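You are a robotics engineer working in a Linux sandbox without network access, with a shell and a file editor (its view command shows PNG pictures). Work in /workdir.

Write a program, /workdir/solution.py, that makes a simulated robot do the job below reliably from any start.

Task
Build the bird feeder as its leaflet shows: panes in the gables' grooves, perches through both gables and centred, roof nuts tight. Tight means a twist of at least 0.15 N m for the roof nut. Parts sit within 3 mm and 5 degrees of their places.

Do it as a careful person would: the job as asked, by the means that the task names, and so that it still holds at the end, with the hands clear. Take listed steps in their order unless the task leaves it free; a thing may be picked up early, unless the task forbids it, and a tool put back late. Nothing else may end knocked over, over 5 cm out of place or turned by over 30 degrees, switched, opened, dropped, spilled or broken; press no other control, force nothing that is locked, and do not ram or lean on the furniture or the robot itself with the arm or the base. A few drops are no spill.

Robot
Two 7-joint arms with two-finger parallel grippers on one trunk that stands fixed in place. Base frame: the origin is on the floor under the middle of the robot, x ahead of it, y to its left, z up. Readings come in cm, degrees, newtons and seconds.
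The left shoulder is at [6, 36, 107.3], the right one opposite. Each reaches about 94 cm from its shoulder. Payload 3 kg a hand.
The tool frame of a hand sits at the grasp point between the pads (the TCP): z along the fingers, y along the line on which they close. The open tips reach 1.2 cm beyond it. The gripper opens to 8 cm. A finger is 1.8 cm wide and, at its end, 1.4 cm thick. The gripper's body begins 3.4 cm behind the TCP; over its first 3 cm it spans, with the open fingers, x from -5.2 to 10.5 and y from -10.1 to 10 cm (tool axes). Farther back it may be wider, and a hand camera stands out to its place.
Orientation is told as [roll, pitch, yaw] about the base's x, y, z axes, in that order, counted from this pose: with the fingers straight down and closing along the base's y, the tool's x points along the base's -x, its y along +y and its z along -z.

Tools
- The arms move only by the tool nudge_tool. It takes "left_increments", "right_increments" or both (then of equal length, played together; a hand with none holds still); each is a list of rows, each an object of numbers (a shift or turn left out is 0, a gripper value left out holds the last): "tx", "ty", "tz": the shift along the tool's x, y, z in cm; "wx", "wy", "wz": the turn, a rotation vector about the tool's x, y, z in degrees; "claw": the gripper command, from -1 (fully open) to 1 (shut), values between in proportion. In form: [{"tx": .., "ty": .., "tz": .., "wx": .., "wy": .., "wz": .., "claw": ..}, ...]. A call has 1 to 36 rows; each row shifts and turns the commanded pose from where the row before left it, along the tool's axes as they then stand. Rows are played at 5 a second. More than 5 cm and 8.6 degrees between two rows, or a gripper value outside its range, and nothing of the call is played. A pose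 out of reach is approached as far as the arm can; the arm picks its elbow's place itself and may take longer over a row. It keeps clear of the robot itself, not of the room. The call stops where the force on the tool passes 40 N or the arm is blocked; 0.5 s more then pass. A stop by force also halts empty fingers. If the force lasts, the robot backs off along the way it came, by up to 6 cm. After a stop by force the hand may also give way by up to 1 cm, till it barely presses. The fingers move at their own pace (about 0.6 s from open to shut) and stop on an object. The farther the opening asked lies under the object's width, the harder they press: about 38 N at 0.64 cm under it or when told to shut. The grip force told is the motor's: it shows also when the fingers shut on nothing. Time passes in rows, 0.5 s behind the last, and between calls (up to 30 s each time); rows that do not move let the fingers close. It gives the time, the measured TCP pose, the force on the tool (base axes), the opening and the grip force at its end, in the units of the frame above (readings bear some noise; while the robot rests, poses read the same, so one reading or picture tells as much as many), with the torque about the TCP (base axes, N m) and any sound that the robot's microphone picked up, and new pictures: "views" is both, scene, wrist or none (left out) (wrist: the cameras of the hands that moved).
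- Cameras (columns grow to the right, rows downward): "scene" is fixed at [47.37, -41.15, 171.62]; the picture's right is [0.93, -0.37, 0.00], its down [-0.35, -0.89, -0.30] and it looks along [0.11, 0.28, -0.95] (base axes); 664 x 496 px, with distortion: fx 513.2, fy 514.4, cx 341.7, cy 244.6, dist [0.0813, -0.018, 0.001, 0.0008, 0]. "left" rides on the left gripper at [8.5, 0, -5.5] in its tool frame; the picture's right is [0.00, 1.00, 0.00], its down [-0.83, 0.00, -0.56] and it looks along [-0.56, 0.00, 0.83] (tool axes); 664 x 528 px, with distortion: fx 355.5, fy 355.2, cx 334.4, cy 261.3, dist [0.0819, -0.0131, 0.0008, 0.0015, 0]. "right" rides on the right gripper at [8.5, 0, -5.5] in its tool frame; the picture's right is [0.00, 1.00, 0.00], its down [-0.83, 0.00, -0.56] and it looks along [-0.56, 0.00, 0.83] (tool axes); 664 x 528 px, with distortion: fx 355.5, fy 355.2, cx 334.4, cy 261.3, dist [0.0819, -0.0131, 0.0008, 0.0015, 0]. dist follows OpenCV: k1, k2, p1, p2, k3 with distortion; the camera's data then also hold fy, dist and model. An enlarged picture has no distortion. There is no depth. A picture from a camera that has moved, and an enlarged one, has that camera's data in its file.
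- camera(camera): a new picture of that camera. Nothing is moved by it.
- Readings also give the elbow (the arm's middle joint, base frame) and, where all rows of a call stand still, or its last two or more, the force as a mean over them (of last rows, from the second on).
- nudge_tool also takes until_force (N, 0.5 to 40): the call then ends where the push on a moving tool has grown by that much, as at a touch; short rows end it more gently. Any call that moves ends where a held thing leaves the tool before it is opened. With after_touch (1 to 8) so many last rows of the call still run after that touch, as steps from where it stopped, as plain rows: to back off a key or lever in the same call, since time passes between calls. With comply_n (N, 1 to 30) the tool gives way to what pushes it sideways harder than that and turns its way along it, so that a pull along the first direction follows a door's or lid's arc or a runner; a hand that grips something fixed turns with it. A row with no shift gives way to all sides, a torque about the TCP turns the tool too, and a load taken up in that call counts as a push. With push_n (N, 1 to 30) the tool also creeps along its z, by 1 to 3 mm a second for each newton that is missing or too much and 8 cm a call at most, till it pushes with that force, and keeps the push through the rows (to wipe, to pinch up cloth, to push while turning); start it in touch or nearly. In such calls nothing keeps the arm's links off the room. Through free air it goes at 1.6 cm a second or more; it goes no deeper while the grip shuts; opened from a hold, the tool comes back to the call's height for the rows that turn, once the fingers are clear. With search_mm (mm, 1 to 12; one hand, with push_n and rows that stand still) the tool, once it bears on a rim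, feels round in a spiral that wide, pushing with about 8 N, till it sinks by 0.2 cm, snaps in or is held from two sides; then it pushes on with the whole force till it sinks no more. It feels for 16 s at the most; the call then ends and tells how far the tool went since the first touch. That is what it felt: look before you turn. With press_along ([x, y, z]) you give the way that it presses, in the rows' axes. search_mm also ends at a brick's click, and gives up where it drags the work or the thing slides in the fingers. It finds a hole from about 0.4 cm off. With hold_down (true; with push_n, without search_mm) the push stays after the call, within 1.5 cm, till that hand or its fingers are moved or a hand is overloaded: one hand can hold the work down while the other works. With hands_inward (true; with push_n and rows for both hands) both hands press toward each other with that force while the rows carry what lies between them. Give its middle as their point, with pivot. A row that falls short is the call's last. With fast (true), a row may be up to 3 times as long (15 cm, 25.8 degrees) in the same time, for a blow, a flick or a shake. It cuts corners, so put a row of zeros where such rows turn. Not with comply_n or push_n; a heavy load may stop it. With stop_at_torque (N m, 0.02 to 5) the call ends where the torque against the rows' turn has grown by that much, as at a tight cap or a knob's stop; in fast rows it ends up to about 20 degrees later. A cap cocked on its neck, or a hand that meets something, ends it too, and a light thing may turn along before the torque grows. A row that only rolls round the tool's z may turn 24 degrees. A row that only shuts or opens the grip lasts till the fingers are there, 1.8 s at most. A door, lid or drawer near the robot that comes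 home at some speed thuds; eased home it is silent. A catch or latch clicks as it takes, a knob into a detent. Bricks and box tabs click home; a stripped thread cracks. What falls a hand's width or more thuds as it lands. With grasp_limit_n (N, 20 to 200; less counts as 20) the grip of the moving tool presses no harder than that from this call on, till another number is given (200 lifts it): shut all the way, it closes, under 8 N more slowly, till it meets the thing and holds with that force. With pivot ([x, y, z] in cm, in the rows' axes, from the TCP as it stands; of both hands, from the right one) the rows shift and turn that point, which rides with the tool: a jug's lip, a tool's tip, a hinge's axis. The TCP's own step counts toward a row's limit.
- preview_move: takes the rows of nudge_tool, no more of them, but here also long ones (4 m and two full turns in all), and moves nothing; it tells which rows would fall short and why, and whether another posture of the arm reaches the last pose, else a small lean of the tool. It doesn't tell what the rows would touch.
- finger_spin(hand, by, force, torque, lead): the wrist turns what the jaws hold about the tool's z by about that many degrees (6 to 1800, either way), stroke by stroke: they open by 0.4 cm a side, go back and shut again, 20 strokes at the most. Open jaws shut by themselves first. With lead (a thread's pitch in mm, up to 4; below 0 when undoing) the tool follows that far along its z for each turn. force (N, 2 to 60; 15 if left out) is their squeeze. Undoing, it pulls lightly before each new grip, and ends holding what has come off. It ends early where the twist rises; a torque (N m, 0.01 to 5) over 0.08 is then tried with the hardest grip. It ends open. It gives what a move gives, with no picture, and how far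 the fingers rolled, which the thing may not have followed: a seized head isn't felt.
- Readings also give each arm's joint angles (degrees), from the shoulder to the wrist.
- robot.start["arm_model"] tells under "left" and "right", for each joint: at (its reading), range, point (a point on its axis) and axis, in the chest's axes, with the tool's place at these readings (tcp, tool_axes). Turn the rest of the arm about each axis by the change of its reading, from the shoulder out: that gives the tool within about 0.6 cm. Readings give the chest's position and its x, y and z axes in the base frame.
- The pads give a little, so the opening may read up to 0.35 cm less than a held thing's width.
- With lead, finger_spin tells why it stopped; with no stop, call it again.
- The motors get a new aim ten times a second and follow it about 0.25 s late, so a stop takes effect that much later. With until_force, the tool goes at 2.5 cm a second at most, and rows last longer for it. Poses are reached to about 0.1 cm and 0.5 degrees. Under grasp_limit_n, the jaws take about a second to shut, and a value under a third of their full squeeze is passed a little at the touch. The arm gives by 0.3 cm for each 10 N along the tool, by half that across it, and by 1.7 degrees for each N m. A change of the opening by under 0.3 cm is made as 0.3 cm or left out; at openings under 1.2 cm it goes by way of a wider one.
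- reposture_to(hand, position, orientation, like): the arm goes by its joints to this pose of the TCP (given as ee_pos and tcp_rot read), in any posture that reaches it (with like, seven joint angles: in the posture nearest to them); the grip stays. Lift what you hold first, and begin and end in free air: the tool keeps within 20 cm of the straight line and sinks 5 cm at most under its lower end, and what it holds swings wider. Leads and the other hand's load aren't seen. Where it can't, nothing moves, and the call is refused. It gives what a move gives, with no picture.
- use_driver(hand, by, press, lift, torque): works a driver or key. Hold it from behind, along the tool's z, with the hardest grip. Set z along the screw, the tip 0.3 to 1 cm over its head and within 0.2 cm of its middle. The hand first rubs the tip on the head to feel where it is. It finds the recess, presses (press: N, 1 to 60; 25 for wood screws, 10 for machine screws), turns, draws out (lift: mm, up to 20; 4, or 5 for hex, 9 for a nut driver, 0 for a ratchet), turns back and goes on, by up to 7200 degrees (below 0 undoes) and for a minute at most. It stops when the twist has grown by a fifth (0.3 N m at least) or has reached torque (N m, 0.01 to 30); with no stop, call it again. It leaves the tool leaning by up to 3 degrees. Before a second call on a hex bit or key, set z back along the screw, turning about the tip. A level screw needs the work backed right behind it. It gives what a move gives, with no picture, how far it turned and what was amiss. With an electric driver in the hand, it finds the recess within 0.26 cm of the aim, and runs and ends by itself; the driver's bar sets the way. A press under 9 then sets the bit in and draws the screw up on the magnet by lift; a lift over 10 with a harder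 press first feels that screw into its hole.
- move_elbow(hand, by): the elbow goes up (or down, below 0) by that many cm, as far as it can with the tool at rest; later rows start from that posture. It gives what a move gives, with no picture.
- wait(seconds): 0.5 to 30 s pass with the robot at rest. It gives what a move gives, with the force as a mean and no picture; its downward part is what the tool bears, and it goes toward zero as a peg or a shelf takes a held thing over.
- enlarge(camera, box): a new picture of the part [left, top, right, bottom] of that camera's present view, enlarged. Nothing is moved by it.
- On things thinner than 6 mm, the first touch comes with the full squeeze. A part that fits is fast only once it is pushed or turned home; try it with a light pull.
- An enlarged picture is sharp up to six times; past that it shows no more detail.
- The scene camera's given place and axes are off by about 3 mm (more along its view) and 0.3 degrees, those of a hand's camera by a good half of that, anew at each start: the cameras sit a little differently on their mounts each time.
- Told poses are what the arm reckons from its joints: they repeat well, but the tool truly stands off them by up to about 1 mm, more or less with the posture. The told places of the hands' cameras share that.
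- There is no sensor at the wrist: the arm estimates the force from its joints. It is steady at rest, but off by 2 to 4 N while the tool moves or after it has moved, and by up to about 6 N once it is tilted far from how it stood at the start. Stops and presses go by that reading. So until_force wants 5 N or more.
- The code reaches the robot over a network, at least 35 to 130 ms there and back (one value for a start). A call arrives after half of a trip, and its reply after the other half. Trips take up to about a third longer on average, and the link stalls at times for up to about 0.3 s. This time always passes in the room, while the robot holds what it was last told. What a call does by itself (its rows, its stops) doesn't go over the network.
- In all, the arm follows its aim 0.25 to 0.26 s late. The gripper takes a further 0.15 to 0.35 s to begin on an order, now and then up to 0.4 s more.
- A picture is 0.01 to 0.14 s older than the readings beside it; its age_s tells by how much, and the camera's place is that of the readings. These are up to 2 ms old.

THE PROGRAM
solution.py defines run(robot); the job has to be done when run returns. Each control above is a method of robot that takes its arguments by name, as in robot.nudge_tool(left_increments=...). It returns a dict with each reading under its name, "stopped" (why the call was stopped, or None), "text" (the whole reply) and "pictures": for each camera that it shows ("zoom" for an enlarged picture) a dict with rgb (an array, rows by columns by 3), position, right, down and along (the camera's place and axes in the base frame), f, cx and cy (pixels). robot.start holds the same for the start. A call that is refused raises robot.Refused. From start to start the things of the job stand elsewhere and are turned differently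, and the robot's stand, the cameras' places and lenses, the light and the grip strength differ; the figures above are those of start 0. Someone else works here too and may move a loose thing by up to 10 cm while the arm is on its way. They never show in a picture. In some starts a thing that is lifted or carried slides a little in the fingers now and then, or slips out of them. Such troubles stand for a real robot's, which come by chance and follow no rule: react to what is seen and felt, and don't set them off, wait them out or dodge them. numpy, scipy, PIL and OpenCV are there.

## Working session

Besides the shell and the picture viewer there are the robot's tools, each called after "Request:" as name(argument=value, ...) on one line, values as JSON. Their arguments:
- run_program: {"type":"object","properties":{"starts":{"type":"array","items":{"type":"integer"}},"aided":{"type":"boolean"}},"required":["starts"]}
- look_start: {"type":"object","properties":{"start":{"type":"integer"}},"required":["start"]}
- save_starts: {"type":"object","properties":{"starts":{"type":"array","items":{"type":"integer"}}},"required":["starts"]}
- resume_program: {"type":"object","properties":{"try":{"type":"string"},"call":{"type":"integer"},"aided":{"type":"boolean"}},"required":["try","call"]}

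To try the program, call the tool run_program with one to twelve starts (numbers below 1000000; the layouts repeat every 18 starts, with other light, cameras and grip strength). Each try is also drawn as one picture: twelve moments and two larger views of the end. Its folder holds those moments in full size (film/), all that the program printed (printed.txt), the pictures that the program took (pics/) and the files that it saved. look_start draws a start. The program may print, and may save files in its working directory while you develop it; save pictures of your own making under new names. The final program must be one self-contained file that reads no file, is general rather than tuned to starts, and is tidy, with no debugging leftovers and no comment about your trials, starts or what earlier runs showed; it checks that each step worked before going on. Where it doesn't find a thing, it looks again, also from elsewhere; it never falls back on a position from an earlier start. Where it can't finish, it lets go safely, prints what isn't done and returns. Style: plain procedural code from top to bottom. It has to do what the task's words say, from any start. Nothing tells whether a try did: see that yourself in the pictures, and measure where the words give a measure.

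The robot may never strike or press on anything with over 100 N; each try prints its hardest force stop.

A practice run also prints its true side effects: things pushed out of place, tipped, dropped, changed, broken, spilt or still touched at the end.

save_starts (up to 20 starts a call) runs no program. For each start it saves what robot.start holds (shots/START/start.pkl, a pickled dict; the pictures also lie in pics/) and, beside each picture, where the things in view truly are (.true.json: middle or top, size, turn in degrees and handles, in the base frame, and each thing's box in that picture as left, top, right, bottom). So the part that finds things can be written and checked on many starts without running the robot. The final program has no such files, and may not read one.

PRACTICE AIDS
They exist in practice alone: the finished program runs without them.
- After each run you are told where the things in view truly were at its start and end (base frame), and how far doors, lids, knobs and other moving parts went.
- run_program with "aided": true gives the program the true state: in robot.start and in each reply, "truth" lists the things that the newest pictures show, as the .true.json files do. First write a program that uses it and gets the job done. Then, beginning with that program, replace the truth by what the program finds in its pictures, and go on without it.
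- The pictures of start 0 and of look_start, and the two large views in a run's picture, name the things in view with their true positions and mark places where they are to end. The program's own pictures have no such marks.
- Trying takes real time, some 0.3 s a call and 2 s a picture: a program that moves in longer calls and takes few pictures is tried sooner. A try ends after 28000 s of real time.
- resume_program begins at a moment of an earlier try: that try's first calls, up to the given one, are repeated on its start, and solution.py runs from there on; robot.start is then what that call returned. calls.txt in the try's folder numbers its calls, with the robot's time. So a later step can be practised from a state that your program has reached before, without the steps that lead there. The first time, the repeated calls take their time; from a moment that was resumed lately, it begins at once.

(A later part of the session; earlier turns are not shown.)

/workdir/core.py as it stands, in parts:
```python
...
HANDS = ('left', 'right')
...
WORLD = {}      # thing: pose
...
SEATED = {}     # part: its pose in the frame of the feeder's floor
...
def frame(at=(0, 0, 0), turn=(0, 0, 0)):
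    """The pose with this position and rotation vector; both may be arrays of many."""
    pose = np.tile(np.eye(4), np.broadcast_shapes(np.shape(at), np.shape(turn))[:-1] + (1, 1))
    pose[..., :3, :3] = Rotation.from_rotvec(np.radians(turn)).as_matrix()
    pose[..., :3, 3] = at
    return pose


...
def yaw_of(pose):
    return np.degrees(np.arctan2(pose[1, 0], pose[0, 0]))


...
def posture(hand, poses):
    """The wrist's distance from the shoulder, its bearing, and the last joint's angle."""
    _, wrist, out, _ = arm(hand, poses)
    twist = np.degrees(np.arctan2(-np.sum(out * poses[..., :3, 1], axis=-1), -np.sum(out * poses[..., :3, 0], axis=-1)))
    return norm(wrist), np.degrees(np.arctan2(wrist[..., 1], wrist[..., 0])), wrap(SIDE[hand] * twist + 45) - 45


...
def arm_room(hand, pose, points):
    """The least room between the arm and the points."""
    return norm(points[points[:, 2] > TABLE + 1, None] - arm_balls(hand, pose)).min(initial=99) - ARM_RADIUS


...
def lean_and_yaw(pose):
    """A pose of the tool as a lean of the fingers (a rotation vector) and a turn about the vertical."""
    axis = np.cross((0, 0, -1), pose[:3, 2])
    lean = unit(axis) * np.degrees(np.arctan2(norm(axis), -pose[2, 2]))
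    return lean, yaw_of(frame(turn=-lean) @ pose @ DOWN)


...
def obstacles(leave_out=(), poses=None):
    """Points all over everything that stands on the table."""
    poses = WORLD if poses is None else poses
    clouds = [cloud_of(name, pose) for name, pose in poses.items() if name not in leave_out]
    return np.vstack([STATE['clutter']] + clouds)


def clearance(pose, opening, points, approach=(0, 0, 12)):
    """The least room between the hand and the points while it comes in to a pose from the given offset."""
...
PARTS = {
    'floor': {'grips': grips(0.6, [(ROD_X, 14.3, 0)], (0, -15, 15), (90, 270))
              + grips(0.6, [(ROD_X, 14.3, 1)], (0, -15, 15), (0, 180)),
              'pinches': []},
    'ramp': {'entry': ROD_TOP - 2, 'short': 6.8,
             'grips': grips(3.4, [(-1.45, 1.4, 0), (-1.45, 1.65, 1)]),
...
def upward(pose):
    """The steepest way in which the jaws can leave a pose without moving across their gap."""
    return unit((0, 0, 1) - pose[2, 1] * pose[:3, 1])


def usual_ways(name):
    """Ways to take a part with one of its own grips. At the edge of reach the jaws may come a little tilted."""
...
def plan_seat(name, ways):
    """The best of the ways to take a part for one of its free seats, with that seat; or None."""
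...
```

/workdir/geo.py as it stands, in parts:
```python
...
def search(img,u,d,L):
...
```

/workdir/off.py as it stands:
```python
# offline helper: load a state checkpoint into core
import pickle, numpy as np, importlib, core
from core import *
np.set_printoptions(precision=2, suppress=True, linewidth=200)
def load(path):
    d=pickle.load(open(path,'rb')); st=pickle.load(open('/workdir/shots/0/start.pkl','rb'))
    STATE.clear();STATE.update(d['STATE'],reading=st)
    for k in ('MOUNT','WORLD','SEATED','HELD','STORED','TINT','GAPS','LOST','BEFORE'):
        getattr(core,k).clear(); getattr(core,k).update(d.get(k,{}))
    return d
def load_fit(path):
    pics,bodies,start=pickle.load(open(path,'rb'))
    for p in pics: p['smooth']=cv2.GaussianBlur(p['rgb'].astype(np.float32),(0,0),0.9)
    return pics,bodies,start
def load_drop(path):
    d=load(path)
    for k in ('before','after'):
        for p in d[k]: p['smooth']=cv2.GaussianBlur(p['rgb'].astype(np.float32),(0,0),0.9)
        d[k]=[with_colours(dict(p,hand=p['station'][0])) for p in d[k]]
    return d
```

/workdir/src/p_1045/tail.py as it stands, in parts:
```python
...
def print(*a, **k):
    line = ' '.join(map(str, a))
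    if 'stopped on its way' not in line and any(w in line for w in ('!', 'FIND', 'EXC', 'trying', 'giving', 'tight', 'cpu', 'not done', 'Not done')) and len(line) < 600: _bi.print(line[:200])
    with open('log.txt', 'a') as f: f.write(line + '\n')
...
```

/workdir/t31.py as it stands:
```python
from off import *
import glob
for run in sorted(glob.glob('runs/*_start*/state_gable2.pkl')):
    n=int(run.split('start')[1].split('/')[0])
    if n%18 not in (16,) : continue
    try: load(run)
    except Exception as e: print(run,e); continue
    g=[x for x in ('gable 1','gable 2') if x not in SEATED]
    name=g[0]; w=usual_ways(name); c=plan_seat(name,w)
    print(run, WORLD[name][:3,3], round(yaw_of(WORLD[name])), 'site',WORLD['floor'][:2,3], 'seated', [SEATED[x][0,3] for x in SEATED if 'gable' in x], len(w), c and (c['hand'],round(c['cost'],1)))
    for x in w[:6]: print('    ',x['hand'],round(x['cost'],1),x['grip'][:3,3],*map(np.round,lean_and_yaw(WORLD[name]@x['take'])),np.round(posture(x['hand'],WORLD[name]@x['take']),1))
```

```bash
cd /workdir && cat p/10_geometry.py && python t31.py && grep -n "shares" runs/05*/log.txt runs/047*/log.txt | cut -c1-900 | head -3
```

```text
"""Builds the bird feeder of the leaflet.

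Things are found by fitting their edges to the pictures of the hand cameras. One hand carries a part to
just before its seat, the other hand's camera measures it against the feeder, and it is slid home under a
force limit and checked. Lengths are in cm, angles in degrees, poses are 4 x 4 matrices in the base frame.
"""
import contextlib
import itertools

import cv2
import numpy as np
from scipy.spatial import ConvexHull
from scipy.spatial.transform import Rotation

TABLE = 74.0
HANDS = ('left', 'right')
OTHER = {'left': 'right', 'right': 'left'}
SIDE = {'left': 1, 'right': -1}
RANDOM = np.random.default_rng(0)

STATE = {}      # the robot, its newest readings and what is known of the table
MOUNT = {}      # hand: correction of its camera's pose
TINT = {}       # hand: the table's colour in its camera
BEFORE = {}     # place of an overview: its picture from when all things were last found
WORLD = {}      # thing: pose
HELD = {}       # hand: (thing, its pose in the tool frame)
LOST = {}       # part that slipped from the fingers, or was disturbed: where it was at that moment
MISSED = {}     # part: the poses of the tool at which it could not be gripped
GAPS = {}       # hand: the least and the greatest opening at which it holds what it should
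SEATED = {}     # part: its pose in the frame of the feeder's floor
STORED = {}     # part that rides on a thing but is not seated: (that thing, its pose in that thing's frame)


class Trouble(Exception):
    """A step that did not work."""


# ---------------------------------------------------------------- geometry

def frame(at=(0, 0, 0), turn=(0, 0, 0)):
    """The pose with this position and rotation vector; both may be arrays of many."""
    pose = np.tile(np.eye(4), np.broadcast_shapes(np.shape(at), np.shape(turn))[:-1] + (1, 1))
    pose[..., :3, :3] = Rotation.from_rotvec(np.radians(turn)).as_matrix()
    pose[..., :3, 3] = at
    return pose


def yawed(angles):
    """Turns about the vertical."""
    return frame(turn=np.outer(angles, (0, 0, 1)))


def inv(pose):
    return np.linalg.inv(pose)


def carry(pose, points):
    """Points that are given in the pose's frame, in the frame that the pose is given in."""
    return points @ np.swapaxes(pose[..., :3, :3], -1, -2) + pose[..., None, :3, 3]


def norm(vectors):
    return np.linalg.norm(vectors, axis=-1)


def unit(vectors):
    return vectors / (norm(vectors)[..., None] + 1e-12)


def rotation_of(pose):
    return np.degrees(Rotation.from_matrix(pose[:3, :3]).as_rotvec())


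def yaw_of(pose):
    return np.degrees(np.arctan2(pose[1, 0], pose[0, 0]))


def wrap(angle):
    return (angle + 180) % 360 - 180


def shifted(pose, by):
    return frame(by) @ pose


def raised(pose, by):
    return shifted(pose, (0, 0, by))


def apart(a, b):
    """Distance and angle between two poses."""
    return norm(a[:3, 3] - b[:3, 3]), norm(rotation_of(inv(a) @ b))


DOWN = frame(turn=(0, 180, 0))      # fingers straight down
HALF_TURN = frame(turn=(0, 0, 180))


# ---------------------------------------------------------------- shapes
# An edge sample is a row of: point, direction, and the signed radius by which a round thing's outline
# stands off its axis. A solid is the list of corners of a convex piece.

def line(a, b, radius=0.0, end_radius=None):
    a, b = np.array(a, float), np.array(b, float)
    count = max(3, int(norm(b - a) / 0.35))
    part = (np.arange(count)[:, None] + 1) / (count + 1)
    radii = radius + part * (0 if end_radius is None else end_radius - radius)
    return np.hstack([a + (b - a) * part, np.tile(unit(b - a), (count, 1)), radii])


def outline(corners):
    return np.vstack([line(a, b) for a, b in zip(corners, corners[1:] + corners[:1])])


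def oblong(x0, x1, y0, y1, z):
    return outline([(x0, y0, z), (x1, y0, z), (x1, y1, z), (x0, y1, z)])


def ring(centre, axis, radius, count=20):
    angle = np.linspace(0, 2 * np.pi, count, endpoint=False)[:, None]
    u, v = np.eye(3)[(axis + 1) % 3], np.eye(3)[(axis + 2) % 3]
    return np.hstack([centre + radius * (np.cos(angle) * u + np.sin(angle) * v),
                      np.cos(angle) * v - np.sin(angle) * u, 0 * angle])


def round_sides(a, b, radius, end_radius=None):
    end_radius = radius if end_radius is None else end_radius
    return np.vstack([line(a, b, radius, end_radius), line(a, b, -radius, -end_radius)])


def cylinder(a, b, radius):
    axis = int(np.argmax(np.abs(np.subtract(b, a))))
    return np.vstack([ring(a, axis, radius, 10)[:, :3], ring(b, axis, radius, 10)[:, :3]])


def prism(profile, axis, half):
    """The corners of a profile that is drawn out along an axis, one face after the other."""
    return np.array([np.insert(np.array(p, float), axis, end) for end in (-half, half) for p in profile])


def block(x0, x1, y0, y1, z0, z1):
    return prism([(y0, z0), (y1, z0), (y1, z1), (y0, z1)], 0, (x1 - x0) / 2) + ((x0 + x1) / 2, 0, 0)


def prism_edges(corners):
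    near, far = (list(face) for face in np.split(corners, 2))
    return np.vstack([outline(near), outline(far)] + [line(a, b) for a, b in zip(near, far)])


def mirrored(half):
    return half + [(-a, b) for a, b in half[::-1]]


def surface(corners, step=0.6):
    """Points all over a convex solid."""
    points = []
    for a, b, c in corners[ConvexHull(corners).simplices]:
        count = int(max(norm(b - a), norm(c - a), norm(c - b)) / step * 2) + 1
        i, j = np.triu_indices(count + 1)
        points.append(a + np.outer(i, b - a) / count + np.outer(count - j, c - a) / count)
    points = np.vstack(points)
    return np.vstack([corners, points[np.unique(np.round(points / step), axis=0, return_index=True)[1]]])


def faces(corners):
    """The planes that bound a convex solid."""
    return np.unique(np.round(ConvexHull(corners).equations, 5), axis=0)


def shape(edges, solids):
    corners = np.vstack(solids)
    return {'edges': np.vstack(edges), 'corners': corners, 'middle': (corners.min(axis=0) + corners.max(axis=0)) / 2,
            'faces': [faces(s) for s in solids], 'hull': faces(corners),
            'cloud': np.vstack([surface(s) for s in solids])}


def floor_shape():
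    solids = [block(-8.5, 8.5, -5.7, 5.7, 0, 2)]
    edges = [prism_edges(solids[0])]
    for s in (-1, 1):
        edges += [oblong(6.15 * s, 7.45 * s, -4.05, 4.05, 2), oblong(-5.55, 5.55, 4.25 * s, 4.95 * s, 2),
                  round_sides((ROD_X * s, 0, 2), (ROD_X * s, 0, ROD_TOP - 0.1), 0.3),
                  ring((ROD_X * s, 0, ROD_TOP), 2, 0.2, 10)]
        solids.append(cylinder((ROD_X * s, 0, 2), (ROD_X * s, 0, ROD_TOP - 0.1), 0.29))
    return shape(edges, solids)


def ramp_shape():
    solid = prism(mirrored([(1.7, 0), (1.7, 1), (0.6, 2)]), 0, 6)
    return shape([prism_edges(solid)] + [ring((x, 0, 2), 2, 0.38) for x in (-ROD_X, ROD_X)], [solid])


def fence_shape():
    solid = block(-5.5, 5.5, -0.3, 0.3, 0.08, 3.2)
    return shape([prism_edges(solid)], [solid])


def gable_shape():
    ear = [(5.2, 1.1), (7, 1.5), (7.5, 2.1), (7.5, 3.7), (7, 4.3), (5.2, 4.7)]
    edges = [prism_edges(prism(mirrored([(4, 0.08), (4, 1.1)] + ear + [(5.2, 9.55), (0.8, 11.9)]), 1, 0.6))]
    solids = [prism(mirrored([(5.2, 1.1), (5.2, 9.55), (0.8, 11.9)]), 1, 0.6), block(-4, 4, -0.6, 0.6, 0.08, 1.1)]
    for s in (-1, 1):
        solids.append(prism([(s * x, z) for x, z in ear], 1, 0.6))
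        edges += [ring((6.4 * s, y, 2.9), 1, 0.53) for y in (-0.6, 0.6)]
        edges += [line((x * s, 0.6, 3.5), (x * s, 0.6, 10)) for x in (2.4, 2.8)]
    return shape(edges, solids)


def pane_shape():
    solid = prism(mirrored([(6.4, 0), (6.6, 0.28), (6.6, 7)]), 1, 0.15)
    stripes = [line((-5.8, y, z), (5.8, y, z))[::2] for y in (-0.16, 0.16) for z in (5.9, 6.23)]
    return shape([prism_edges(solid)] + stripes, [solid])


def perch_shape():
    edges = [round_sides((-9, 0, 0), (9, 0, 0), 0.45)]
    solid = [cylinder((-9, 0, 0), (9, 0, 0), 0.44), cylinder((-9.5, 0, 0), (9.5, 0, 0), 0.29)]
    for s in (-1, 1):
        edges += [round_sides((9 * s, 0, 0), (9.5 * s, 0, 0), 0.45, 0.3), ring((9.5 * s, 0, 0), 0, 0.3)]
    return shape(edges, [np.vstack(solid)])


def roof_shape():
    half = [(0.9, 3.17), (7.06, 0), (7.38, 0.48), (0.9, 3.96), (0.9, 5.2)]
    solids = [block(-9.5, 9.5, -0.9, 0.9, 3.17, 5.2)]
    solids += [prism([(s * y, z) for y, z in half[:4]], 0, 9.5) for s in (-1, 1)]
    holes = [ring((x, 0, 5.2), 2, 0.38) for x in (-ROD_X, ROD_X)]
    return shape([prism_edges(prism(mirrored(half), 0, 9.5))] + holes, solids)


def bar_shape():
    solids = [block(-5.5, 5.5, -0.8, 0.8, 0, 0.8), cylinder((-1.1, 0, 3.7), (1.1, 0, 3.7), 0.3)]
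    edges = [prism_edges(solids[0])]
    for s in (-1, 1):
        edges += [ring((ROD_X * s, 0, 0.8), 2, 0.39), round_sides((1.1 * s, 0, 0.9), (1.1 * s, 0, 2.8), 0.3)]
        solids.append(cylinder((1.1 * s, 0, 0.8), (1.1 * s, 0, 3.7), 0.29))
    return shape(edges, solids)


def nut_shape():
    edges = [ring((0, 0, 1.9), 2, 1.05, 48), ring((0, 0, 1.9), 2, 0.335), ring((0, 0, 0.6), 2, 1.1, 24),
             ring((0, 0, 0), 2, 0.73), round_sides((0, 0, 0.6), (0, 0, 1.8), 1.1),
             round_sides((0, 0, 0), (0, 0, 0.6), 0.73)]
    return shape(edges, [cylinder((0, 0, 0.6), (0, 0, 1.9), 1.08), cylinder((0, 0, 0), (0, 0, 0.6), 0.72)])


def rack_shape():
    solids = [block(-13.95, 13.95, -6, 6, 0, 0.6)]
    edges = [prism_edges(solids[0])]
    for (name, x), s in itertools.product(RACK_SLOTS.items(), (-1, 1)):
        half, top = {'fence': (0.37, 1.7), 'pane': (0.2, 3.1), 'gable': (0.68, 1.7)}[name.split()[0]]
        solids.append(block(x + s * half, x + s * (half + 0.55), -3.52, 3.52, 0.6, top))
        edges.append(oblong(x + s * half, x + s * (half + 0.55), -3.52, 3.52, top)[::2])
    return shape(edges, solids)


def rest_shape():
    solids = [block(x - 0.6, x + 0.6, y0, y1, 0, 1.7) for x in (-6, 6)
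              for y0, y1 in ((-3.4, -2.6), (-1.6, 1.6), (2.6, 3.4))] + [block(-5.4, 5.4, -0.6, 0.6, 0, 0.5)]
    return shape([prism_edges(s) for s in solids], solids)


ROD_X, ROD_TOP = 4.4, 16.57
RACK_SLOTS = {'fence 1': -12.42, 'fence 2': -8.22, 'pane 1': -3.71, 'pane 2': 0.92, 'gable 1': 6.36, 'gable 2': 12.3}
SHAPES = {'floor': floor_shape(), 'ramp': ramp_shape(), 'fence': fence_shape(), 'gable': gable_shape(),
          'pane': pane_shape(), 'perch': perch_shape(), 'roof': roof_shape(), 'bar': bar_shape(),
          'nut': nut_shape(), 'rack': rack_shape(), 'rest': rest_shape()}


def kind_of(name):
    return name.split()[0]


def shape_of(name):
    return SHAPES[kind_of(name)]


def cloud_of(name, pose):
    """Points all over a thing."""
    return carry(pose, shape_of(name)['cloud'])


def middle_of(name, pose):
    """A level frame at the middle of a thing."""
    return frame(carry(pose, shape_of(name)['middle'][None])[..., 0, :])


def lowest(name, pose):
    """The height of a thing's lowest corner over the table."""
    return carry(pose, shape_of(name)['corners'])[..., 2].min(axis=-1) - TABLE


def at_rest(name, pose):
    """The pose with a round part turned to keep its y level, and laid on the table exactly if it nearly lies there."""
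    axis = {'perch': 0, 'nut': 2}.get(kind_of(name))
    if axis is not None and abs(pose[2, axis]) < 0.97:
        spin = np.arctan2(-pose[2, 1], pose[2, 2]) if axis == 0 else np.arctan2(pose[2, 1], pose[2, 0])
        pose = pose @ frame(turn=np.degrees(spin) * np.eye(3)[axis])
    down = min(shape_of(name)['hull'][:, :3] @ pose[:3, :3].T, key=lambda normal: normal[2])
    pivot = middle_of(name, pose)
    level = pivot @ frame(turn=np.degrees(np.cross(down, (0, 0, -1)))) @ inv(pivot) @ pose
    near = apart(pose, level)[1] < (8 if kind_of(name) == 'nut' else 1.8) and abs(lowest(name, level)) < 0.25
    return raised(level, -lowest(name, level)) if near else pose


def hand_boxes(opening):
    """The hand as boxes (x0, x1, y0, y1, z0, z1) in the tool frame: fingers, body, wrist, then the camera."""
    y = opening / 2
    return np.array([(-0.9, 0.9, y, y + 1.45, -0.9, 1.2), (-0.9, 0.9, -y - 1.45, -y, -0.9, 1.2),
                     (-1.1, 1.1, y + 0.5, y + 2.7, -3.4, -0.9), (-1.1, 1.1, -y - 2.7, -y - 0.5, -3.4, -0.9),
                     (-1.8, 1.8, -9.75, 9.75, -3.9, -3.4), (-1.9, 1.9, -10.3, 10.3, -5.5, -3.9),
                     (-2.3, 2.3, -10.3, 10.3, -7.5, -5.5), (-3.2, 3.2, -10.3, 10.3, -15, -7.5),
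                     (-4.5, 4.5, -3.2, 3.2, -24, -10.3), (-5.2, -2.9, -1.6, 1.6, -8.2, -4.6),
                     (3, 7.6, -0.5, 0.5, -9.5, -6.6), (7.5, 10.7, -1.2, 1.2, -8.4, -5)])


ARM_RADIUS = 6.5
CAMERA_AT = np.array([8.5, 0, -5.5])
CAMERA_TILT = 34.2


def hand_points(opening, step):
    """Points all over the hand, in the tool frame."""
    return np.vstack([surface(block(*box), step) for box in hand_boxes(opening)])


HAND_POINTS = np.vstack([hand_points(1, 1.4), hand_points(8, 1.4)])

runs/023_start52/state_gable2.pkl [86.89  1.2  74.67] 81 site [ 68.02 -12.07] seated [np.float64(6.8)] 2 ('right', np.float64(29.0))
     right 27.5 [-3.9  0.   9.2] [ 39. -10.   0.] 83.0 [ 71.3  18.  -91.2]
     right 28.5 [-3.9  0.   9.2] [ 39. -10.   0.] -97.0 [71.3 18.  88.8]
runs/030_start88/state_gable2.pkl [86.85  1.14 74.68] 81 site [ 68.02 -12.07] seated [np.float64(6.8)] 2 ('right', np.float64(29.2))
     right 27.8 [-3.9  0.   9.2] [ 39. -10.   0.] 83.0 [ 71.2  18.  -91.4]
     right 28.8 [-3.9  0.   9.2] [ 39. -10.   0.] -97.0 [71.2 18.  88.6]
runs/035_start88/state_gable2.pkl [86.83  1.18 74.66] 81 site [ 68.04 -12.08] seated [np.float64(6.8)] 2 ('right', np.float64(29.0))
     right 27.6 [-3.9  0.   9.2] [ 39. -10.   0.] 83.0 [ 71.2  18.  -91.4]
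     right 28.6 [-3.9  0.   9.2] [ 39. -10.   0.] -97.0 [71.2 18.  88.6]
runs/036_start88/state_gable2.pkl [86.82  1.19 74.66] 81 site [ 68.02 -12.13] seated [np.float64(6.8)] 6 ('right', np.float64(28.7))
     right 27.3 [-3.9  0.   9.2] [ 39. -10.   0.] 83.0 [ 71.2  18.  -91.4]
     right 28.2 [-3.9  0.   9.2] [ 29. -11.   0.] 83.0 [ 70.9  19.8 -82.2]
     right 28.3 [-3.9  0.   9.2] [ 39. -10.   0.] -97.0 [71.2 18.  88.6]
     right 29.2 [-3.9  0.   9.2] [ 29. -11.   0.] -97.0 [70.9 19.8 97.8]
     right 30.7 [-3.9  0.   9.2] [ 39. -12.   0.] 84.0 [ 70.5  18.8 -95.7]
     right 31.7 [-3.9  0.   9.2] [ 39. -12.   0.] -96.0 [70.5 18.8 84.3]
runs/037_start88/state_gable2.pkl [86.82  1.19 74.66] 81 site [ 68.02 -12.13] seated [np.float64(6.8)] 6 ('right', np.float64(28.7))
     right 27.3 [-3.9  0.   9.2] [ 39. -10.   0.] 83.0 [ 71.2  18.  -91.4]
     right 28.2 [-3.9  0.   9.2] [ 29. -11.   0.] 83.0 [ 70.9  19.8 -82.2]
     right 28.3 [-3.9  0.   9.2] [ 39. -10.   0.] -97.0 [71.2 18.  88.6]
     right 29.2 [-3.9  0.   9.2] [ 29. -11.   0.] -97.0 [70.9 19.8 97.8]
     right 30.7 [-3.9  0.   9.2] [ 39. -12.   0.] 84.0 [ 70.5  18.8 -95.7]
     right 31.7 [-3.9  0.   9.2] [ 39. -12.   0.] -96.0 [70.5 18.8 84.3]
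runs/038_start88/state_gable2.pkl [86.82  1.19 74.66] 81 site [ 68.02 -12.13] seated [np.float64(6.8)] 6 ('right', np.float64(28.7))
     right 27.3 [-3.9  0.   9.2] [ 39. -10.   0.] 83.0 [ 71.2  18.  -91.4]
     right 28.2 [-3.9  0.   9.2] [ 29. -11.   0.] 83.0 [ 70.9  19.8 -82.2]
     right 28.3 [-3.9  0.   9.2] [ 39. -10.   0.] -97.0 [71.2 18.  88.6]
     right 29.2 [-3.9  0.   9.2] [ 29. -11.   0.] -97.0 [70.9 19.8 97.8]
     right 30.7 [-3.9  0.   9.2] [ 39. -12.   0.] 84.0 [ 70.5  18.8 -95.7]
     right 31.7 [-3.9  0.   9.2] [ 39. -12.   0.] -96.0 [70.5 18.8 84.3]
runs/050_start106/state_gable2.pkl [86.88  1.23 74.67] 81 site [ 67.94 -11.81] seated [np.float64(6.8)] 2 ('right', np.float64(29.5))
     right 28.1 [-3.9  0.   9.2] [ 39. -10.   0.] 83.0 [ 71.3  18.  -91.1]
     right 29.1 [-3.9  0.   9.2] [ 39. -10.   0.] -97.0 [71.3 18.  88.9]
runs/050_start105/log.txt:255:shares {'rack': [0.87, 0.87, 0.87, 0.86, 0.87, 0.87, 0.82, 0.82, 0.8, 0.78, 0.83, 0.97, 0.97, 0.97, 0.96, 0.96, 0.95, 0.96, 0.96, 0.95, 0.96], 'rest': [0.72, 0.72, 0.72, 0.56, 0.72, 0.71, 0.71, 0.74, 0.72, 0.73, 0.73, 0.74, 0.71, 0.77, 0.88, 0.91, 0.91, 0.9, 0.89, 0.88, 0.87, 0.9], 'floor': [0.9, 0.91, 0.91, 0.9, 0.97, 0.98, 0.89, 0.92, 0.94, 0.9, 0.87, 0.83, 0.8, 0.83, 0.82, 0.81, 0.82, 0.83, 0.77, 0.75, 0.78, 0.78], 'roof': [0.96, 0.97, 0.96, 0.96, 0.98, 0.98, 0.98, 0.98, 0.98, 0.97, 0.97, 0.96, 0.98, 0.99, 0.98], 'ramp': [0.85, 0.51, 0.85, 0.5, 0.83, 0.84], 'bar': [0.77, 0.75, 0.78, 0.68, 0.66, 0.68, 0.68, 0.7, 0.71, 0.75, 0.7, 0.71, 0.71, 0.71, 0.71], 'nut': [0.84, 0.88, 0.9, 0.85, 0.86, 0.85, 0.88, 0.84, 0.89, 0.88, 0.96, 0.89, 0.95, 0.86, 0.95, 0.86, 0.95, 0.89, 0.94, 0.88, 0.94, 0.91, 0.95, 0.86, 0.95, 0.86, 0.94, 0.89, 0.94, 0.95]}
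runs/050_start106/log.txt:244:shares {'rack': [0.73, 0.72, 0.75, 0.69, 0.76, 0.93, 0.93, 0.91, 0.91, 0.9, 0.52, 0.59, 0.6, 0.58, 0.57, 0.59, 0.57, 0.62, 0.6, 0.59, 0.6, 0.62], 'rest': [0.8, 0.8, 0.8, 0.8, 0.79, 0.79, 0.79, 0.79, 0.8, 0.8, 0.8, 0.79, 0.8, 0.79, 0.79, 0.79, 0.8, 0.8, 0.78, 0.78, 0.79], 'floor': [0.85, 0.84, 0.85, 0.84, 0.76, 0.92, 0.91, 0.93, 0.93, 0.92, 0.9, 0.89, 0.89, 0.9, 0.91, 0.9, 0.89, 0.9, 0.88, 0.9, 0.88, 0.9], 'roof': [0.98, 0.98, 0.98, 0.98, 0.98, 0.98, 0.98, 0.97, 0.98, 0.98, 0.98, 0.98, 0.97, 0.98, 0.97, 0.98, 0.97, 0.97, 0.98, 0.98, 0.98, 0.98], 'ramp': [0.95, 0.95, 0.95, 0.68, 0.96, 0.94], 'bar': [0.65, 0.41, 0.64, 0.67, 0.81, 0.85, 0.83, 0.86, 0.86, 0.87, 0.81, 0.85, 0.79, 0.78, 0.79, 0.86, 0.83, 0.84, 0.82, 0.84, 0.79, 0.81], 'nut': [0.93, 0.95, 0.97, 0.92, 0.96, 0.95, 0.94, 0.95, 0.97, 0.95, 0.96, 0.95, 0.95, 0.96, 0.96, 0.96, 0.97, 0.93, 0.95, 0.96, 0.95
runs/050_start107/log.txt:247:shares {'rack': [0.81, 0.81, 0.81, 0.81, 0.82, 0.92, 0.93, 0.9, 0.9, 0.89, 0.84, 0.85, 0.93, 0.94, 0.94, 0.96, 0.96, 0.95, 0.96, 0.96, 0.96], 'rest': [0.81, 0.81, 0.67, 0.56, 0.79, 0.8, 0.79, 0.8, 0.8, 0.79, 0.81, 0.78, 0.8, 0.79, 0.88, 0.88, 0.87, 0.88, 0.86, 0.87, 0.87], 'floor': [0.96, 0.96, 0.96, 0.78, 0.97, 0.97, 0.95, 0.95, 0.93, 0.9, 0.9, 0.86, 0.84, 0.85, 0.85, 0.73, 0.75, 0.88, 0.86, 0.86, 0.88], 'roof': [0.96, 0.72, 0.95, 0.96, 0.97, 0.95, 0.97, 0.97, 0.97, 0.98, 0.97, 0.97, 0.99, 0.96, 0.97], 'ramp': [0.96, 0.95, 0.61, 0.97, 0.95], 'bar': [0.92, 0.74, 0.28, 0.8, 0.66, 0.66, 0.7, 0.67, 0.65, 0.8, 0.69, 0.53, 0.59, 0.59, 0.79, 0.66], 'nut': [0.79, 0.87, 0.8, 0.88, 0.76, 0.85, 0.95, 0.88, 0.97, 0.88, 0.95, 0.92, 0.95, 0.9, 0.96, 0.88, 0.94, 0.9, 0.94, 0.88, 0.92, 0.91, 0.94, 0.91, 0.94, 0.94, 0.96, 0.92, 0.92, 0.93]}
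```

```bash
cd /workdir && grep -n -A45 "== gable 2" runs/050_start106/log.txt | cut -c1-230 | head -90; ls runs/050_start106 | grep -v "^fit" | head -50
```

```text
81:[451s c172] == gable 2
82-[463s c176]   other ways gable 2 11 0.8s
83-[463s c176] ! dragged False gable 2 [0. 0. 0.]
84-[463s c176] take gable 2 left cost 27.1 grip [4.16 0.   9.58] lean/yaw [-18. -22.  -0.] 84.0 stretch/q7 [70.3 92.7]
85-[476s c179]   fit26 gable 2 q0.94 d[-0.19  0.17 -0.03] [ 0.02 -0.04  0.  ] sway 0.01/0.01
86-[486s c184]   took gable 2 gap 1.16 29.8
87-[501s c189]   fit27 gable 2 q0.87 d[ 0.   -0.01  0.21] [ 0.11 -1.93  0.11] | floor q0.95 d[ 0.07  0.02 -0.01] [ 0.07  0.06 -0.31] sway 0.00/0.03 0.14/0.14
88-[501s c189]   fit28 gable 2 q0.86 d[ 0.01 -0.02  0.21] [ 0.13 -2.    0.13] | floor q0.95 d[ 0.06  0.02 -0.01] [ 0.07  0.06 -0.32] sway 0.01/0.03 0.14/0.14
89-[507s c193]   fit29 gable 2 q0.88 d[0.03 0.01 0.03] [ 0.08 -0.17  0.04] | floor q0.93 d[-0.   -0.02 -0.  ] [0.03 0.03 0.01] sway 0.01/0.02 0.09/0.12
90-[507s c193]   fit30 gable 2 q0.89 d[0.03 0.02 0.03] [ 0.1  -0.23  0.04] | floor q0.93 d[ 0.   -0.02 -0.  ] [0.03 0.03 0.01] sway 0.01/0.02 0.09/0.12
91-[518s c197]   slid: left 0.03 F [-1.8, 2.1, 3.2] off [0.01 0.04 0.02] q [ 48.  70.  -4.  37.  -8.  85. -42.] pred -42
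92-[525s c202]   fit31 floor q0.89 d[-0.01  0.12 -0.02] [-0.01 -0.01 -0.1 ] sway 0.04/0.09 0.04/0.08
93-[525s c202]   fit32 gable 2 q0.76 d[ 0.03 -0.    0.02] [-0.07 -0.18  0.07] | floor q0.88 d[-0.01  0.01 -0.  ] [-0.   -0.   -0.08] sway 0.05/0.11 0.06/0.05
94-[525s c202]   seat gable 2 [0.05 0.01 0.02] [-0.08 -0.18  0.15]
95-[525s c202] == pane 1
96-[538s c206] take pane 1 left cost 1.1 grip [0.  0.  6.4] lean/yaw [0. 0. 0.] -92.0 stretch/q7 [ 63.9 -64.4]
97-[550s c209]   fit33 pane 1 q0.26 d[0.36 0.42 0.  ] [-0.   -0.    0.29] sway 0.00/0.00
98-the pane is not where it was; trying again
99-[559s c214]   cand pane 1 [(0.62, array([ 95.5, -43. ])), (0.64, array([ 95.5, -45. ])), (0.85, array([95.5,  7. ])), (0.84, array([95.5,  9.5]))]
100-[559s c214]   best034 pane 1 share 0.00 [70.01  1.19 78.14] z [ 0.04 -0.01  1.  ] y [-1.    0.02  0.04] low 0.55 others [0.   0.   0.   0.   0.38 0.   0.   0.38 0.41 0.39 0.37 0.37 0.37]
101-[595s c222]   best035 pane 1 share 0.31 [98.72  6.67 76.18] z [-0.84  0.   -0.54] y [-0.54  0.01  0.84] low 0.13 others [0.31 0.23 0.18]
102-[595s c222]   best036 pane 1 share 0.31 [98.77  6.72 76.12] z [-0.85  0.   -0.53] y [-0.53 -0.01  0.85] low 0.08 others [0.31 0.25 0.24]
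103-[595s c222] FIND pane 1 [70.01  2.05] -> None
104-[608s c224]   cand pane 1 [(0.54, array([94.5, -2. ])), (0.64, array([95.5, -3. ])), (0.53, array([93.5, -5. ])), (0.54, array([95.5, -5.5]))]
105-[608s c224]   best037 pane 1 share 0.69 [96.32  0.48 82.23] z [ 0.09 -0.99 -0.08] y [-0.94 -0.11  0.32] low 1.68 others [0.62 0.63 0.45 0.   0.   0.   0.   0.   0.   0.   0.36 0.3  0.22]
106-[635s c232]   best038 pane 1 share 0.27 [99.02  1.72 81.36] z [ 0.04 -1.   -0.06] y [-0.76 -0.07  0.64] low 2.02 others [0.25 0.25 0.17]
107-[635s c232]   best039 pane 1 share 0.27 [98.9   1.72 81.46] z [-0.03  1.    0.06] y [ 0.78  0.06 -0.63] low 2.06 others [0.27 0.27 0.25]
108-[666s c240]   best040 pane 1 share 0.32 [97.45 -5.4  77.78] z [-0.52 -0.01 -0.85] y [ 0.85  0.08 -0.52] low 0.48 others [0.24 0.23 0.15]
109-[666s c240]   best041 pane 1 share 0.44 [97.41 -5.26 77.5 ] z [ 0.52 -0.02  0.85] y [ 0.85  0.03 -0.52] low 0.24 others [0.32 0.28 0.29]
110-[666s c240] FIND pane 1 [70.01  2.05] -> None
111-[687s c245]   cand pane 1 [(0.72, array([95. , 15.5])), (0.69, array([95.5, -1. ])), (0.54, array([ 95.5, -43.5])), (0.49, array([ 95.5, -46.5]))]
112-[687s c245]   best042 pane 1 share 0.56 [98.48  1.26 80.51] z [ 0.35 -0.92 -0.19] y [-0.81 -0.4   0.44] low -0.03 others [0.54 0.52 0.45 0.   0.   0.   0.46 0.   0.   0.   0.   0.39 0.34]
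113-[717s c253]   best043 pane 1 share 0.27 [98.62  1.36 80.8 ] z [ 0.27 -0.95 -0.16] y [-0.82 -0.32  0.48] low 0.48 others [0.29 0.29 0.29]
114-[717s c253]   best044 pane 1 share 0.29 [98.62  1.38 80.88] z [ 0.23 -0.96 -0.14] y [ 0.83  0.27 -0.48] low 0.62 others [0.28 0.28 0.27]
115-[742s c259]   best045 pane 1 share 0.36 [ 98.7  -44.14  81.56] z [ 0.29 -0.94 -0.17] y [-0.81 -0.34  0.47] low 1.18 others [0.25 0.25 0.23]
116-[742s c259]   best046 pane 1 share 0.39 [ 98.73 -44.11  81.55] z [ 0.27 -0.95 -0.16] y [-0.82 -0.31  0.48] low 1.21 others [0.38 0.32 0.32]
117-[766s c265]   best047 pane 1 share 0.42 [ 97.46 -49.62  77.47] z [-0.52 -0.04 -0.86] y [-0.86  0.07  0.51] low -0.04 others [0.39 0.3  0.28]
118-[766s c265]   best048 pane 1 share 0.48 [ 97.45 -49.64  77.3 ] z [0.47 0.01 0.88] y [-0.88  0.03  0.47] low -0.03 others [0.46 0.43 0.41]
119-[766s c265] FIND pane 1 [70.01  2.05] -> None
120-the pane is not to be found; trying again
121-[784s c269]   cand pane 1 [(0.76, array([ 95.5, -45. ])), (0.53, array([ 95.5, -43. ])), (0.53, array([91.,  4.])), (0.75, array([95.5,  0.5]))]
122-[784s c269]   best049 pane 1 share 0.00 [70.04  1.19 78.06] z [ 0.08 -0.01  1.  ] y [-1.    0.    0.08] low 0.51 others [0.42 0.   0.   0.43 0.43 0.   0.   0.   0.   0.4  0.38 0.34 0.36]
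123-[816s c276]   best050 pane 1 share 0.42 [ 97.96 -48.5   77.62] z [-0.83 -0.03 -0.55] y [ 0.55 -0.2  -0.81] low 0.34 others [0.35 0.31 0.26]
124-[816s c276]   best051 pane 1 share 0.42 [ 97.96 -48.5   77.64] z [-0.84 -0.03 -0.54] y [ 0.53 -0.2  -0.82] low 0.42 others [0.42 0.41 0.36]
125-[839s c282]   best052 pane 1 share 0.33 [ 98.   -40.06  77.8 ] z [-0.88  0.03 -0.48] y [ 0.46  0.31 -0.83] low 0.09 others [0.31 0.3  0.25]
126-[839s c282]   best053 pane 1 share 0.35 [ 97.9  -39.99  77.97] z [-0.88  0.03 -0.47] y [-0.45 -0.33  0.83] low 0.19 others [0.34 0.28 0.27]
best034.jpg
best034.pkl
best035.jpg
best035.pkl
best036.jpg
best036.pkl
best037.jpg
best037.pkl
best038.jpg
best038.pkl
best039.jpg
best039.pkl
best040.jpg
best040.pkl
best041.jpg
best041.pkl
best042.jpg
best042.pkl
best043.jpg
best043.pkl
best044.jpg
best044.pkl
best045.jpg
best045.pkl
best046.jpg
best046.pkl
best047.jpg
best047.pkl
best048.jpg
best048.pkl
best049.jpg
best049.pkl
best050.jpg
best050.pkl
best051.jpg
best051.pkl
best052.jpg
best052.pkl
best053.jpg
best053.pkl
best054.jpg
best054.pkl
best055.jpg
best055.pkl
best056.jpg
best056.pkl
best057.jpg
best057.pkl
best058.jpg
best058.pkl
```

```bash
cd /workdir && cat > t32.py <<'E'
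from off import *
import glob
seen={}
for run in sorted(glob.glob('runs/*_start*/state_gable2.pkl')):
    n=int(run.split('start')[1].split('/')[0]); seen[n%18]=run
for L in sorted(seen):
    run=seen[L]
    try: load(run)
    except Exception as e: print(run,e); continue
    g=[x for x in ('gable 1','gable 2') if x not in SEATED]
    if not g: continue
    name=g[0]; w=usual_ways(name); c=plan_seat(name,w)
    print(L,run, WORLD[name][:3,3], round(yaw_of(WORLD[name])), len(w), c and (c['hand'],round(c['cost'],1),c['grip'][:3,3],*map(np.round,lean_and_yaw(WORLD[name]@c['take'])),np.round(posture(c['hand'],WORLD[name]@c['take']),1),np.round(posture(c['hand'],c['end']),1)))
load('runs/050_start106/state_gable2.pkl')
name='gable 2'; pts=obstacles()
for grip,cost,width in PARTS['gable']['grips']:
    for tilt in (0,-5,5,-7.5,7.5):
        p=WORLD[name]@frame(turn=(tilt,0,0))@grip
        for h in HANDS:
            s=posture(h,p)
            if s[0]<71.9: print(h,grip[:3,3],tilt,*map(np.round,lean_and_yaw(p)),np.round(s,1),round(clearance(p,2.8+2*abs(np.radians(tilt))*9.2,pts,12*upward(p)),2),round(arm_room(h,p,pts),1))
E
python t32.py
```

```text
0 runs/050_start108/state_gable2.pkl [76.94  5.42 74.67] 80 108 ('left', np.float64(2.4), array([3.9, 0. , 9.2]), array([0., 0., 0.]), np.float64(80.0), array([ 67.7, -20.5, 100.9]), array([ 60.8, -49.4, -40.1]))
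1 runs/050_start109/state_gable2.pkl [77.91  5.99 74.67] 77 103 ('left', np.float64(2.1), array([3.9, 0. , 9.2]), array([0., 0., 0.]), np.float64(77.0), array([ 68.6, -19.8,  96.8]), array([ 61.5, -49.9, -39.3]))
2 runs/050_start110/state_gable2.pkl [80.15  9.08 74.68] 76 73 ('left', np.float64(3.8), array([3.9, 0. , 9.2]), array([0., 0., 0.]), np.float64(76.0), array([ 69.8, -17.1,  93.1]), array([ 60.1, -48.9, -40.1]))
3 runs/040_start93/state_gable2.pkl [77.5   6.65 74.67] 97 94 ('left', np.float64(6.1), array([3.9, 0. , 9.2]), array([-20.,  -3.,  -0.]), np.float64(97.0), array([ 64.2, -16.9,  96.1]), array([ 67.5, -53.1, -32.4]))
4 runs/040_start94/state_gable2.pkl [84.65  6.7  74.68] 86 10 ('left', np.float64(20.0), array([3.9, 0. , 9.2]), array([-10.,  -4.,  -0.]), np.float64(86.0), array([ 70.9, -16.3,  97.6]), array([ 64.6, -46.4, -39.1]))
5 runs/021_start41/state_gable2.pkl [81.7   9.87 74.67] 85 52 ('left', np.float64(7.9), array([3.9, 0. , 9.2]), array([-0., -2., -0.]), np.float64(85.0), array([ 69.2, -16.4, 101.4]), array([ 60.6, -43.6, -46.3]))
6 runs/042_start96/state_gable2.pkl [79.02  5.83 74.67] 79 85 ('left', np.float64(3.3), array([3.9, 0. , 9.2]), array([0., 0., 0.]), np.float64(79.0), array([ 69.6, -19.6,  98.7]), array([ 61.6, -50.1, -40.1]))
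7 runs/042_start97/state_gable2.pkl [80.82  4.93 74.67] 87 56 ('left', np.float64(7.0), array([3.9, 0. , 9.2]), array([-10.,   1.,   0.]), np.float64(87.0), array([ 70.1, -17.9, 100. ]), array([ 66.9, -51.9, -30.6]))
8 runs/042_start98/state_gable2.pkl [79.53 10.99 74.67] 91 77 ('left', np.float64(3.9), array([3.9, 0. , 9.2]), array([-0.,  0.,  0.]), np.float64(91.0), array([ 67.7, -16. , 107.4]), array([ 61.4, -49.9, -40.1]))
9 runs/047_start99/state_gable2.pkl [80.73  8.55 74.67] 92 67 ('left', np.float64(4.5), array([3.9, 0. , 9.2]), array([-10.,  -0.,  -0.]), np.float64(92.0), array([ 68.4, -15.7, 101.7]), array([ 64.5, -51.4, -34.5]))
10 runs/047_start100/state_gable2.pkl [78.81  9.76 74.68] 82 108 ('left', np.float64(2.0), array([3.9, 0. , 9.2]), array([0., 0., 0.]), np.float64(82.0), array([ 68. , -17. ,  98.7]), array([ 55. , -44.8, -45.3]))
11 runs/047_start101/state_gable2.pkl [81.81 -0.87 74.68] 92 62 ('right', np.float64(13.1), array([-3.9,  0. ,  9.2]), array([30.,  1.,  0.]), np.float64(-88.0), array([70.7, 17. , 89. ]), array([ 52.2,  31.3, -38.6]))
12 runs/047_start102/state_gable2.pkl [80.02  2.02 74.67] 87 87 ('left', np.float64(7.2), array([3.9, 0. , 9.2]), array([-20.,   1.,   0.]), np.float64(87.0), array([ 69.5, -18.4,  93.6]), array([ 68.3, -53.6, -32.2]))
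13 runs/047_start103/state_gable2.pkl [77.12 14.43 74.68] 91 98 ('left', np.float64(3.3), array([3.9, 0. , 9.2]), array([0., 0., 0.]), np.float64(91.0), array([ 64.4, -14. , 105.4]), array([ 54.1, -44. , -46.2]))
14 runs/047_start104/state_gable2.pkl [78.5   5.86 74.67] 101 75 ('left', np.float64(7.3), array([3.9, 0. , 9.2]), array([-10.,  -2.,  -0.]), np.float64(101.0), array([ 66. , -18.6, 112.6]), array([ 66.1, -52.5, -33.5]))
15 runs/050_start105/state_gable2.pkl [77.31 10.92 74.68] 94 94 ('left', np.float64(4.2), array([3.9, 0. , 9.2]), array([-10.,  -1.,  -0.]), np.float64(94.0), array([ 64.3, -14.9, 100.8]), array([ 61.5, -49.2, -35.4]))
16 runs/050_start106/state_gable2.pkl [86.88  1.23 74.67] 81 2 ('right', np.float64(29.5), array([-3.9,  0. ,  9.2]), array([ 39., -10.,   0.]), np.float64(-97.0), array([71.3, 18. , 88.9]), array([ 61.7,  36.1, -37.8]))
17 runs/050_start107/state_gable2.pkl [83.66  8.17 74.68] 92 40 ('left', np.float64(9.9), array([3.9, 0. , 9.2]), array([-20.,  -1.,  -0.]), np.float64(92.0), array([ 70.5, -13.4,  95.2]), array([ 67.7, -48.2, -36.2]))
right [-3.9  0.   9.2] -7.5 [ 19. -10.   0.] 82.0 [ 71.9  20.6 -69.1] 0.58 4.1
right [-3.9  0.   9.2] -5 [29. -9.  0.] 82.0 [ 71.8  18.9 -78.1] 0.65 3.2
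right [-3.9  0.   9.2] -7.5 [ 29. -11.   0.] 83.0 [ 71.   19.8 -82. ] 0.58 2.4
right [-3.9  0.   9.2] -5 [ 39. -10.   0.] 83.0 [ 71.3  18.  -91.1] 0.43 2.0
right [-3.9  0.   9.2] -7.5 [ 39. -12.   0.] 84.0 [ 70.6  18.8 -95.5] 0.06 1.4
right [-3.9  0.   9.2] -5 [ 49. -11.   0.] 83.0 [  71.1   16.8 -103. ] -0.03 1.5
right [-3.9  0.   9.2] -7.5 [ 49. -13.   0.] 84.0 [  70.5   17.5 -107.8] -0.02 1.0
right [-3.9  0.   9.2] -7.5 [ 19. -10.   0.] -98.0 [ 71.9  20.6 110.9] 0.58 4.1
right [-3.9  0.   9.2] -5 [29. -9.  0.] -98.0 [ 71.8  18.9 101.9] 0.65 3.2
right [-3.9  0.   9.2] -7.5 [ 29. -11.   0.] -97.0 [71.  19.8 98. ] 0.58 2.4
right [-3.9  0.   9.2] -5 [ 39. -10.   0.] -97.0 [71.3 18.  88.9] 0.43 2.0
right [-3.9  0.   9.2] -7.5 [ 39. -12.   0.] -96.0 [70.6 18.8 84.5] 0.06 1.4
right [-3.9  0.   9.2] -5 [ 49. -11.   0.] -97.0 [71.1 16.8 77. ] -0.03 1.5
right [-3.9  0.   9.2] -7.5 [ 49. -13.   0.] -96.0 [70.5 17.5 72.2] -0.02 1.0
```

```bash
cd /workdir && cat > t33.py <<'E'
import glob,re,collections,numpy as np
D=collections.defaultdict(list)
for f in sorted(glob.glob('runs/0[2-5]*/log.txt')):
    L=open(f).read().split('\n')
    for i,l in enumerate(L):
        if '] take ' in l:
            for m in L[i+1:i+3]:
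                r=re.search(r'fit\d+ (\w+)( \d)? q([\d.]+) d',m)
                if r and '|' not in m: D[r[1]].append((float(r[3]),f[5:-8])); break
for k,v in D.items():
    v.sort(); print(k,len(v),'median',v[len(v)//2][0],v[:9])
E
python t33.py; grep -h -A1 "take gable 2" runs/03[5678]_start88/log.txt | cut -c1-200
```

```text
bar 83 median 1.0 [(0.42, '024_start58'), (0.43, '024_start58'), (0.43, '024_start58'), (0.44, '024_start58'), (0.98, '021_start41'), (0.98, '024_start58'), (0.98, '040_start93'), (0.98, '042_start98'), (0.98, '050_start105')]
floor 45 median 0.99 [(0.98, '030_start80'), (0.98, '039_start91'), (0.98, '047_start101'), (0.98, '047_start102'), (0.98, '047_start104'), (0.98, '050_start106'), (0.98, '050_start110'), (0.99, '021_start38'), (0.99, '021_start39')]
ramp 47 median 1.0 [(0.86, '023_start40'), (0.88, '024_start71'), (0.9, '023_start53'), (0.92, '042_start95'), (0.92, '042_start96'), (0.92, '050_start107'), (0.93, '030_start88'), (0.94, '021_start41'), (0.95, '023_start47')]
nut 139 median 0.9 [(0.09, '039_start93'), (0.22, '029_start71'), (0.86, '024_start71'), (0.87, '031_start72'), (0.87, '039_start91'), (0.87, '042_start95'), (0.87, '047_start101'), (0.87, '047_start102'), (0.87, '047_start102')]
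fence 100 median 1.0 [(0.28, '024_start70'), (0.4, '031_start72'), (0.41, '031_start72'), (0.41, '031_start72'), (0.41, '031_start72'), (0.42, '031_start72'), (0.43, '031_start72'), (0.43, '031_start72'), (0.45, '031_start72')]
gable 76 median 0.94 [(0.82, '030_start88'), (0.83, '035_start88'), (0.84, '039_start91'), (0.87, '030_start80'), (0.88, '038_start88'), (0.88, '040_start92'), (0.88, '042_start98'), (0.89, '023_start47'), (0.89, '024_start58')]
pane 88 median 0.8 [(0.26, '050_start106'), (0.6, '030_start72'), (0.64, '050_start105'), (0.65, '034_start72'), (0.66, '040_start93'), (0.66, '047_start99'), (0.67, '047_start99'), (0.68, '040_start93'), (0.68, '050_start107')]
perch 71 median 0.99 [(0.93, '040_start94'), (0.94, '023_start53'), (0.94, '041_start94'), (0.97, '027_start71'), (0.97, '039_start91'), (0.97, '040_start92'), (0.97, '042_start97'), (0.98, '024_start71'), (0.98, '024_start71')]
roof 36 median 1.0 [(0.92, '045_start97'), (0.93, '046_start97'), (0.94, '042_start97'), (0.96, '047_start101'), (0.98, '040_start93'), (0.99, '030_start88'), (0.99, '039_start91'), (0.99, '047_start100'), (0.99, '047_start103')]
[850s c291] take gable 2 right cost 28.7 grip [-3.9  0.   9.2] lean/yaw [ 39. -10.   0.] -97.0 stretch/q7 [71.3 88.9]
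[863s c294]   fit29 gable 2 q0.83 d[-0.12  0.06 -0.01] [-0.02 -0.03 -0.02] sway 0.00/0.00
--
[1306s c416] take gable 2 right cost 4.6 grip [-6.45 -0.6   2.9 ] lean/yaw [-0. -0. -0.] -74.0 stretch/q7 [60.8 74.8]
[1326s c418]   fit20 gable 2 q0.88 d[0.04 0.07 0.02] [ 0.    0.03 -0.26] sway 0.01/0.00
```

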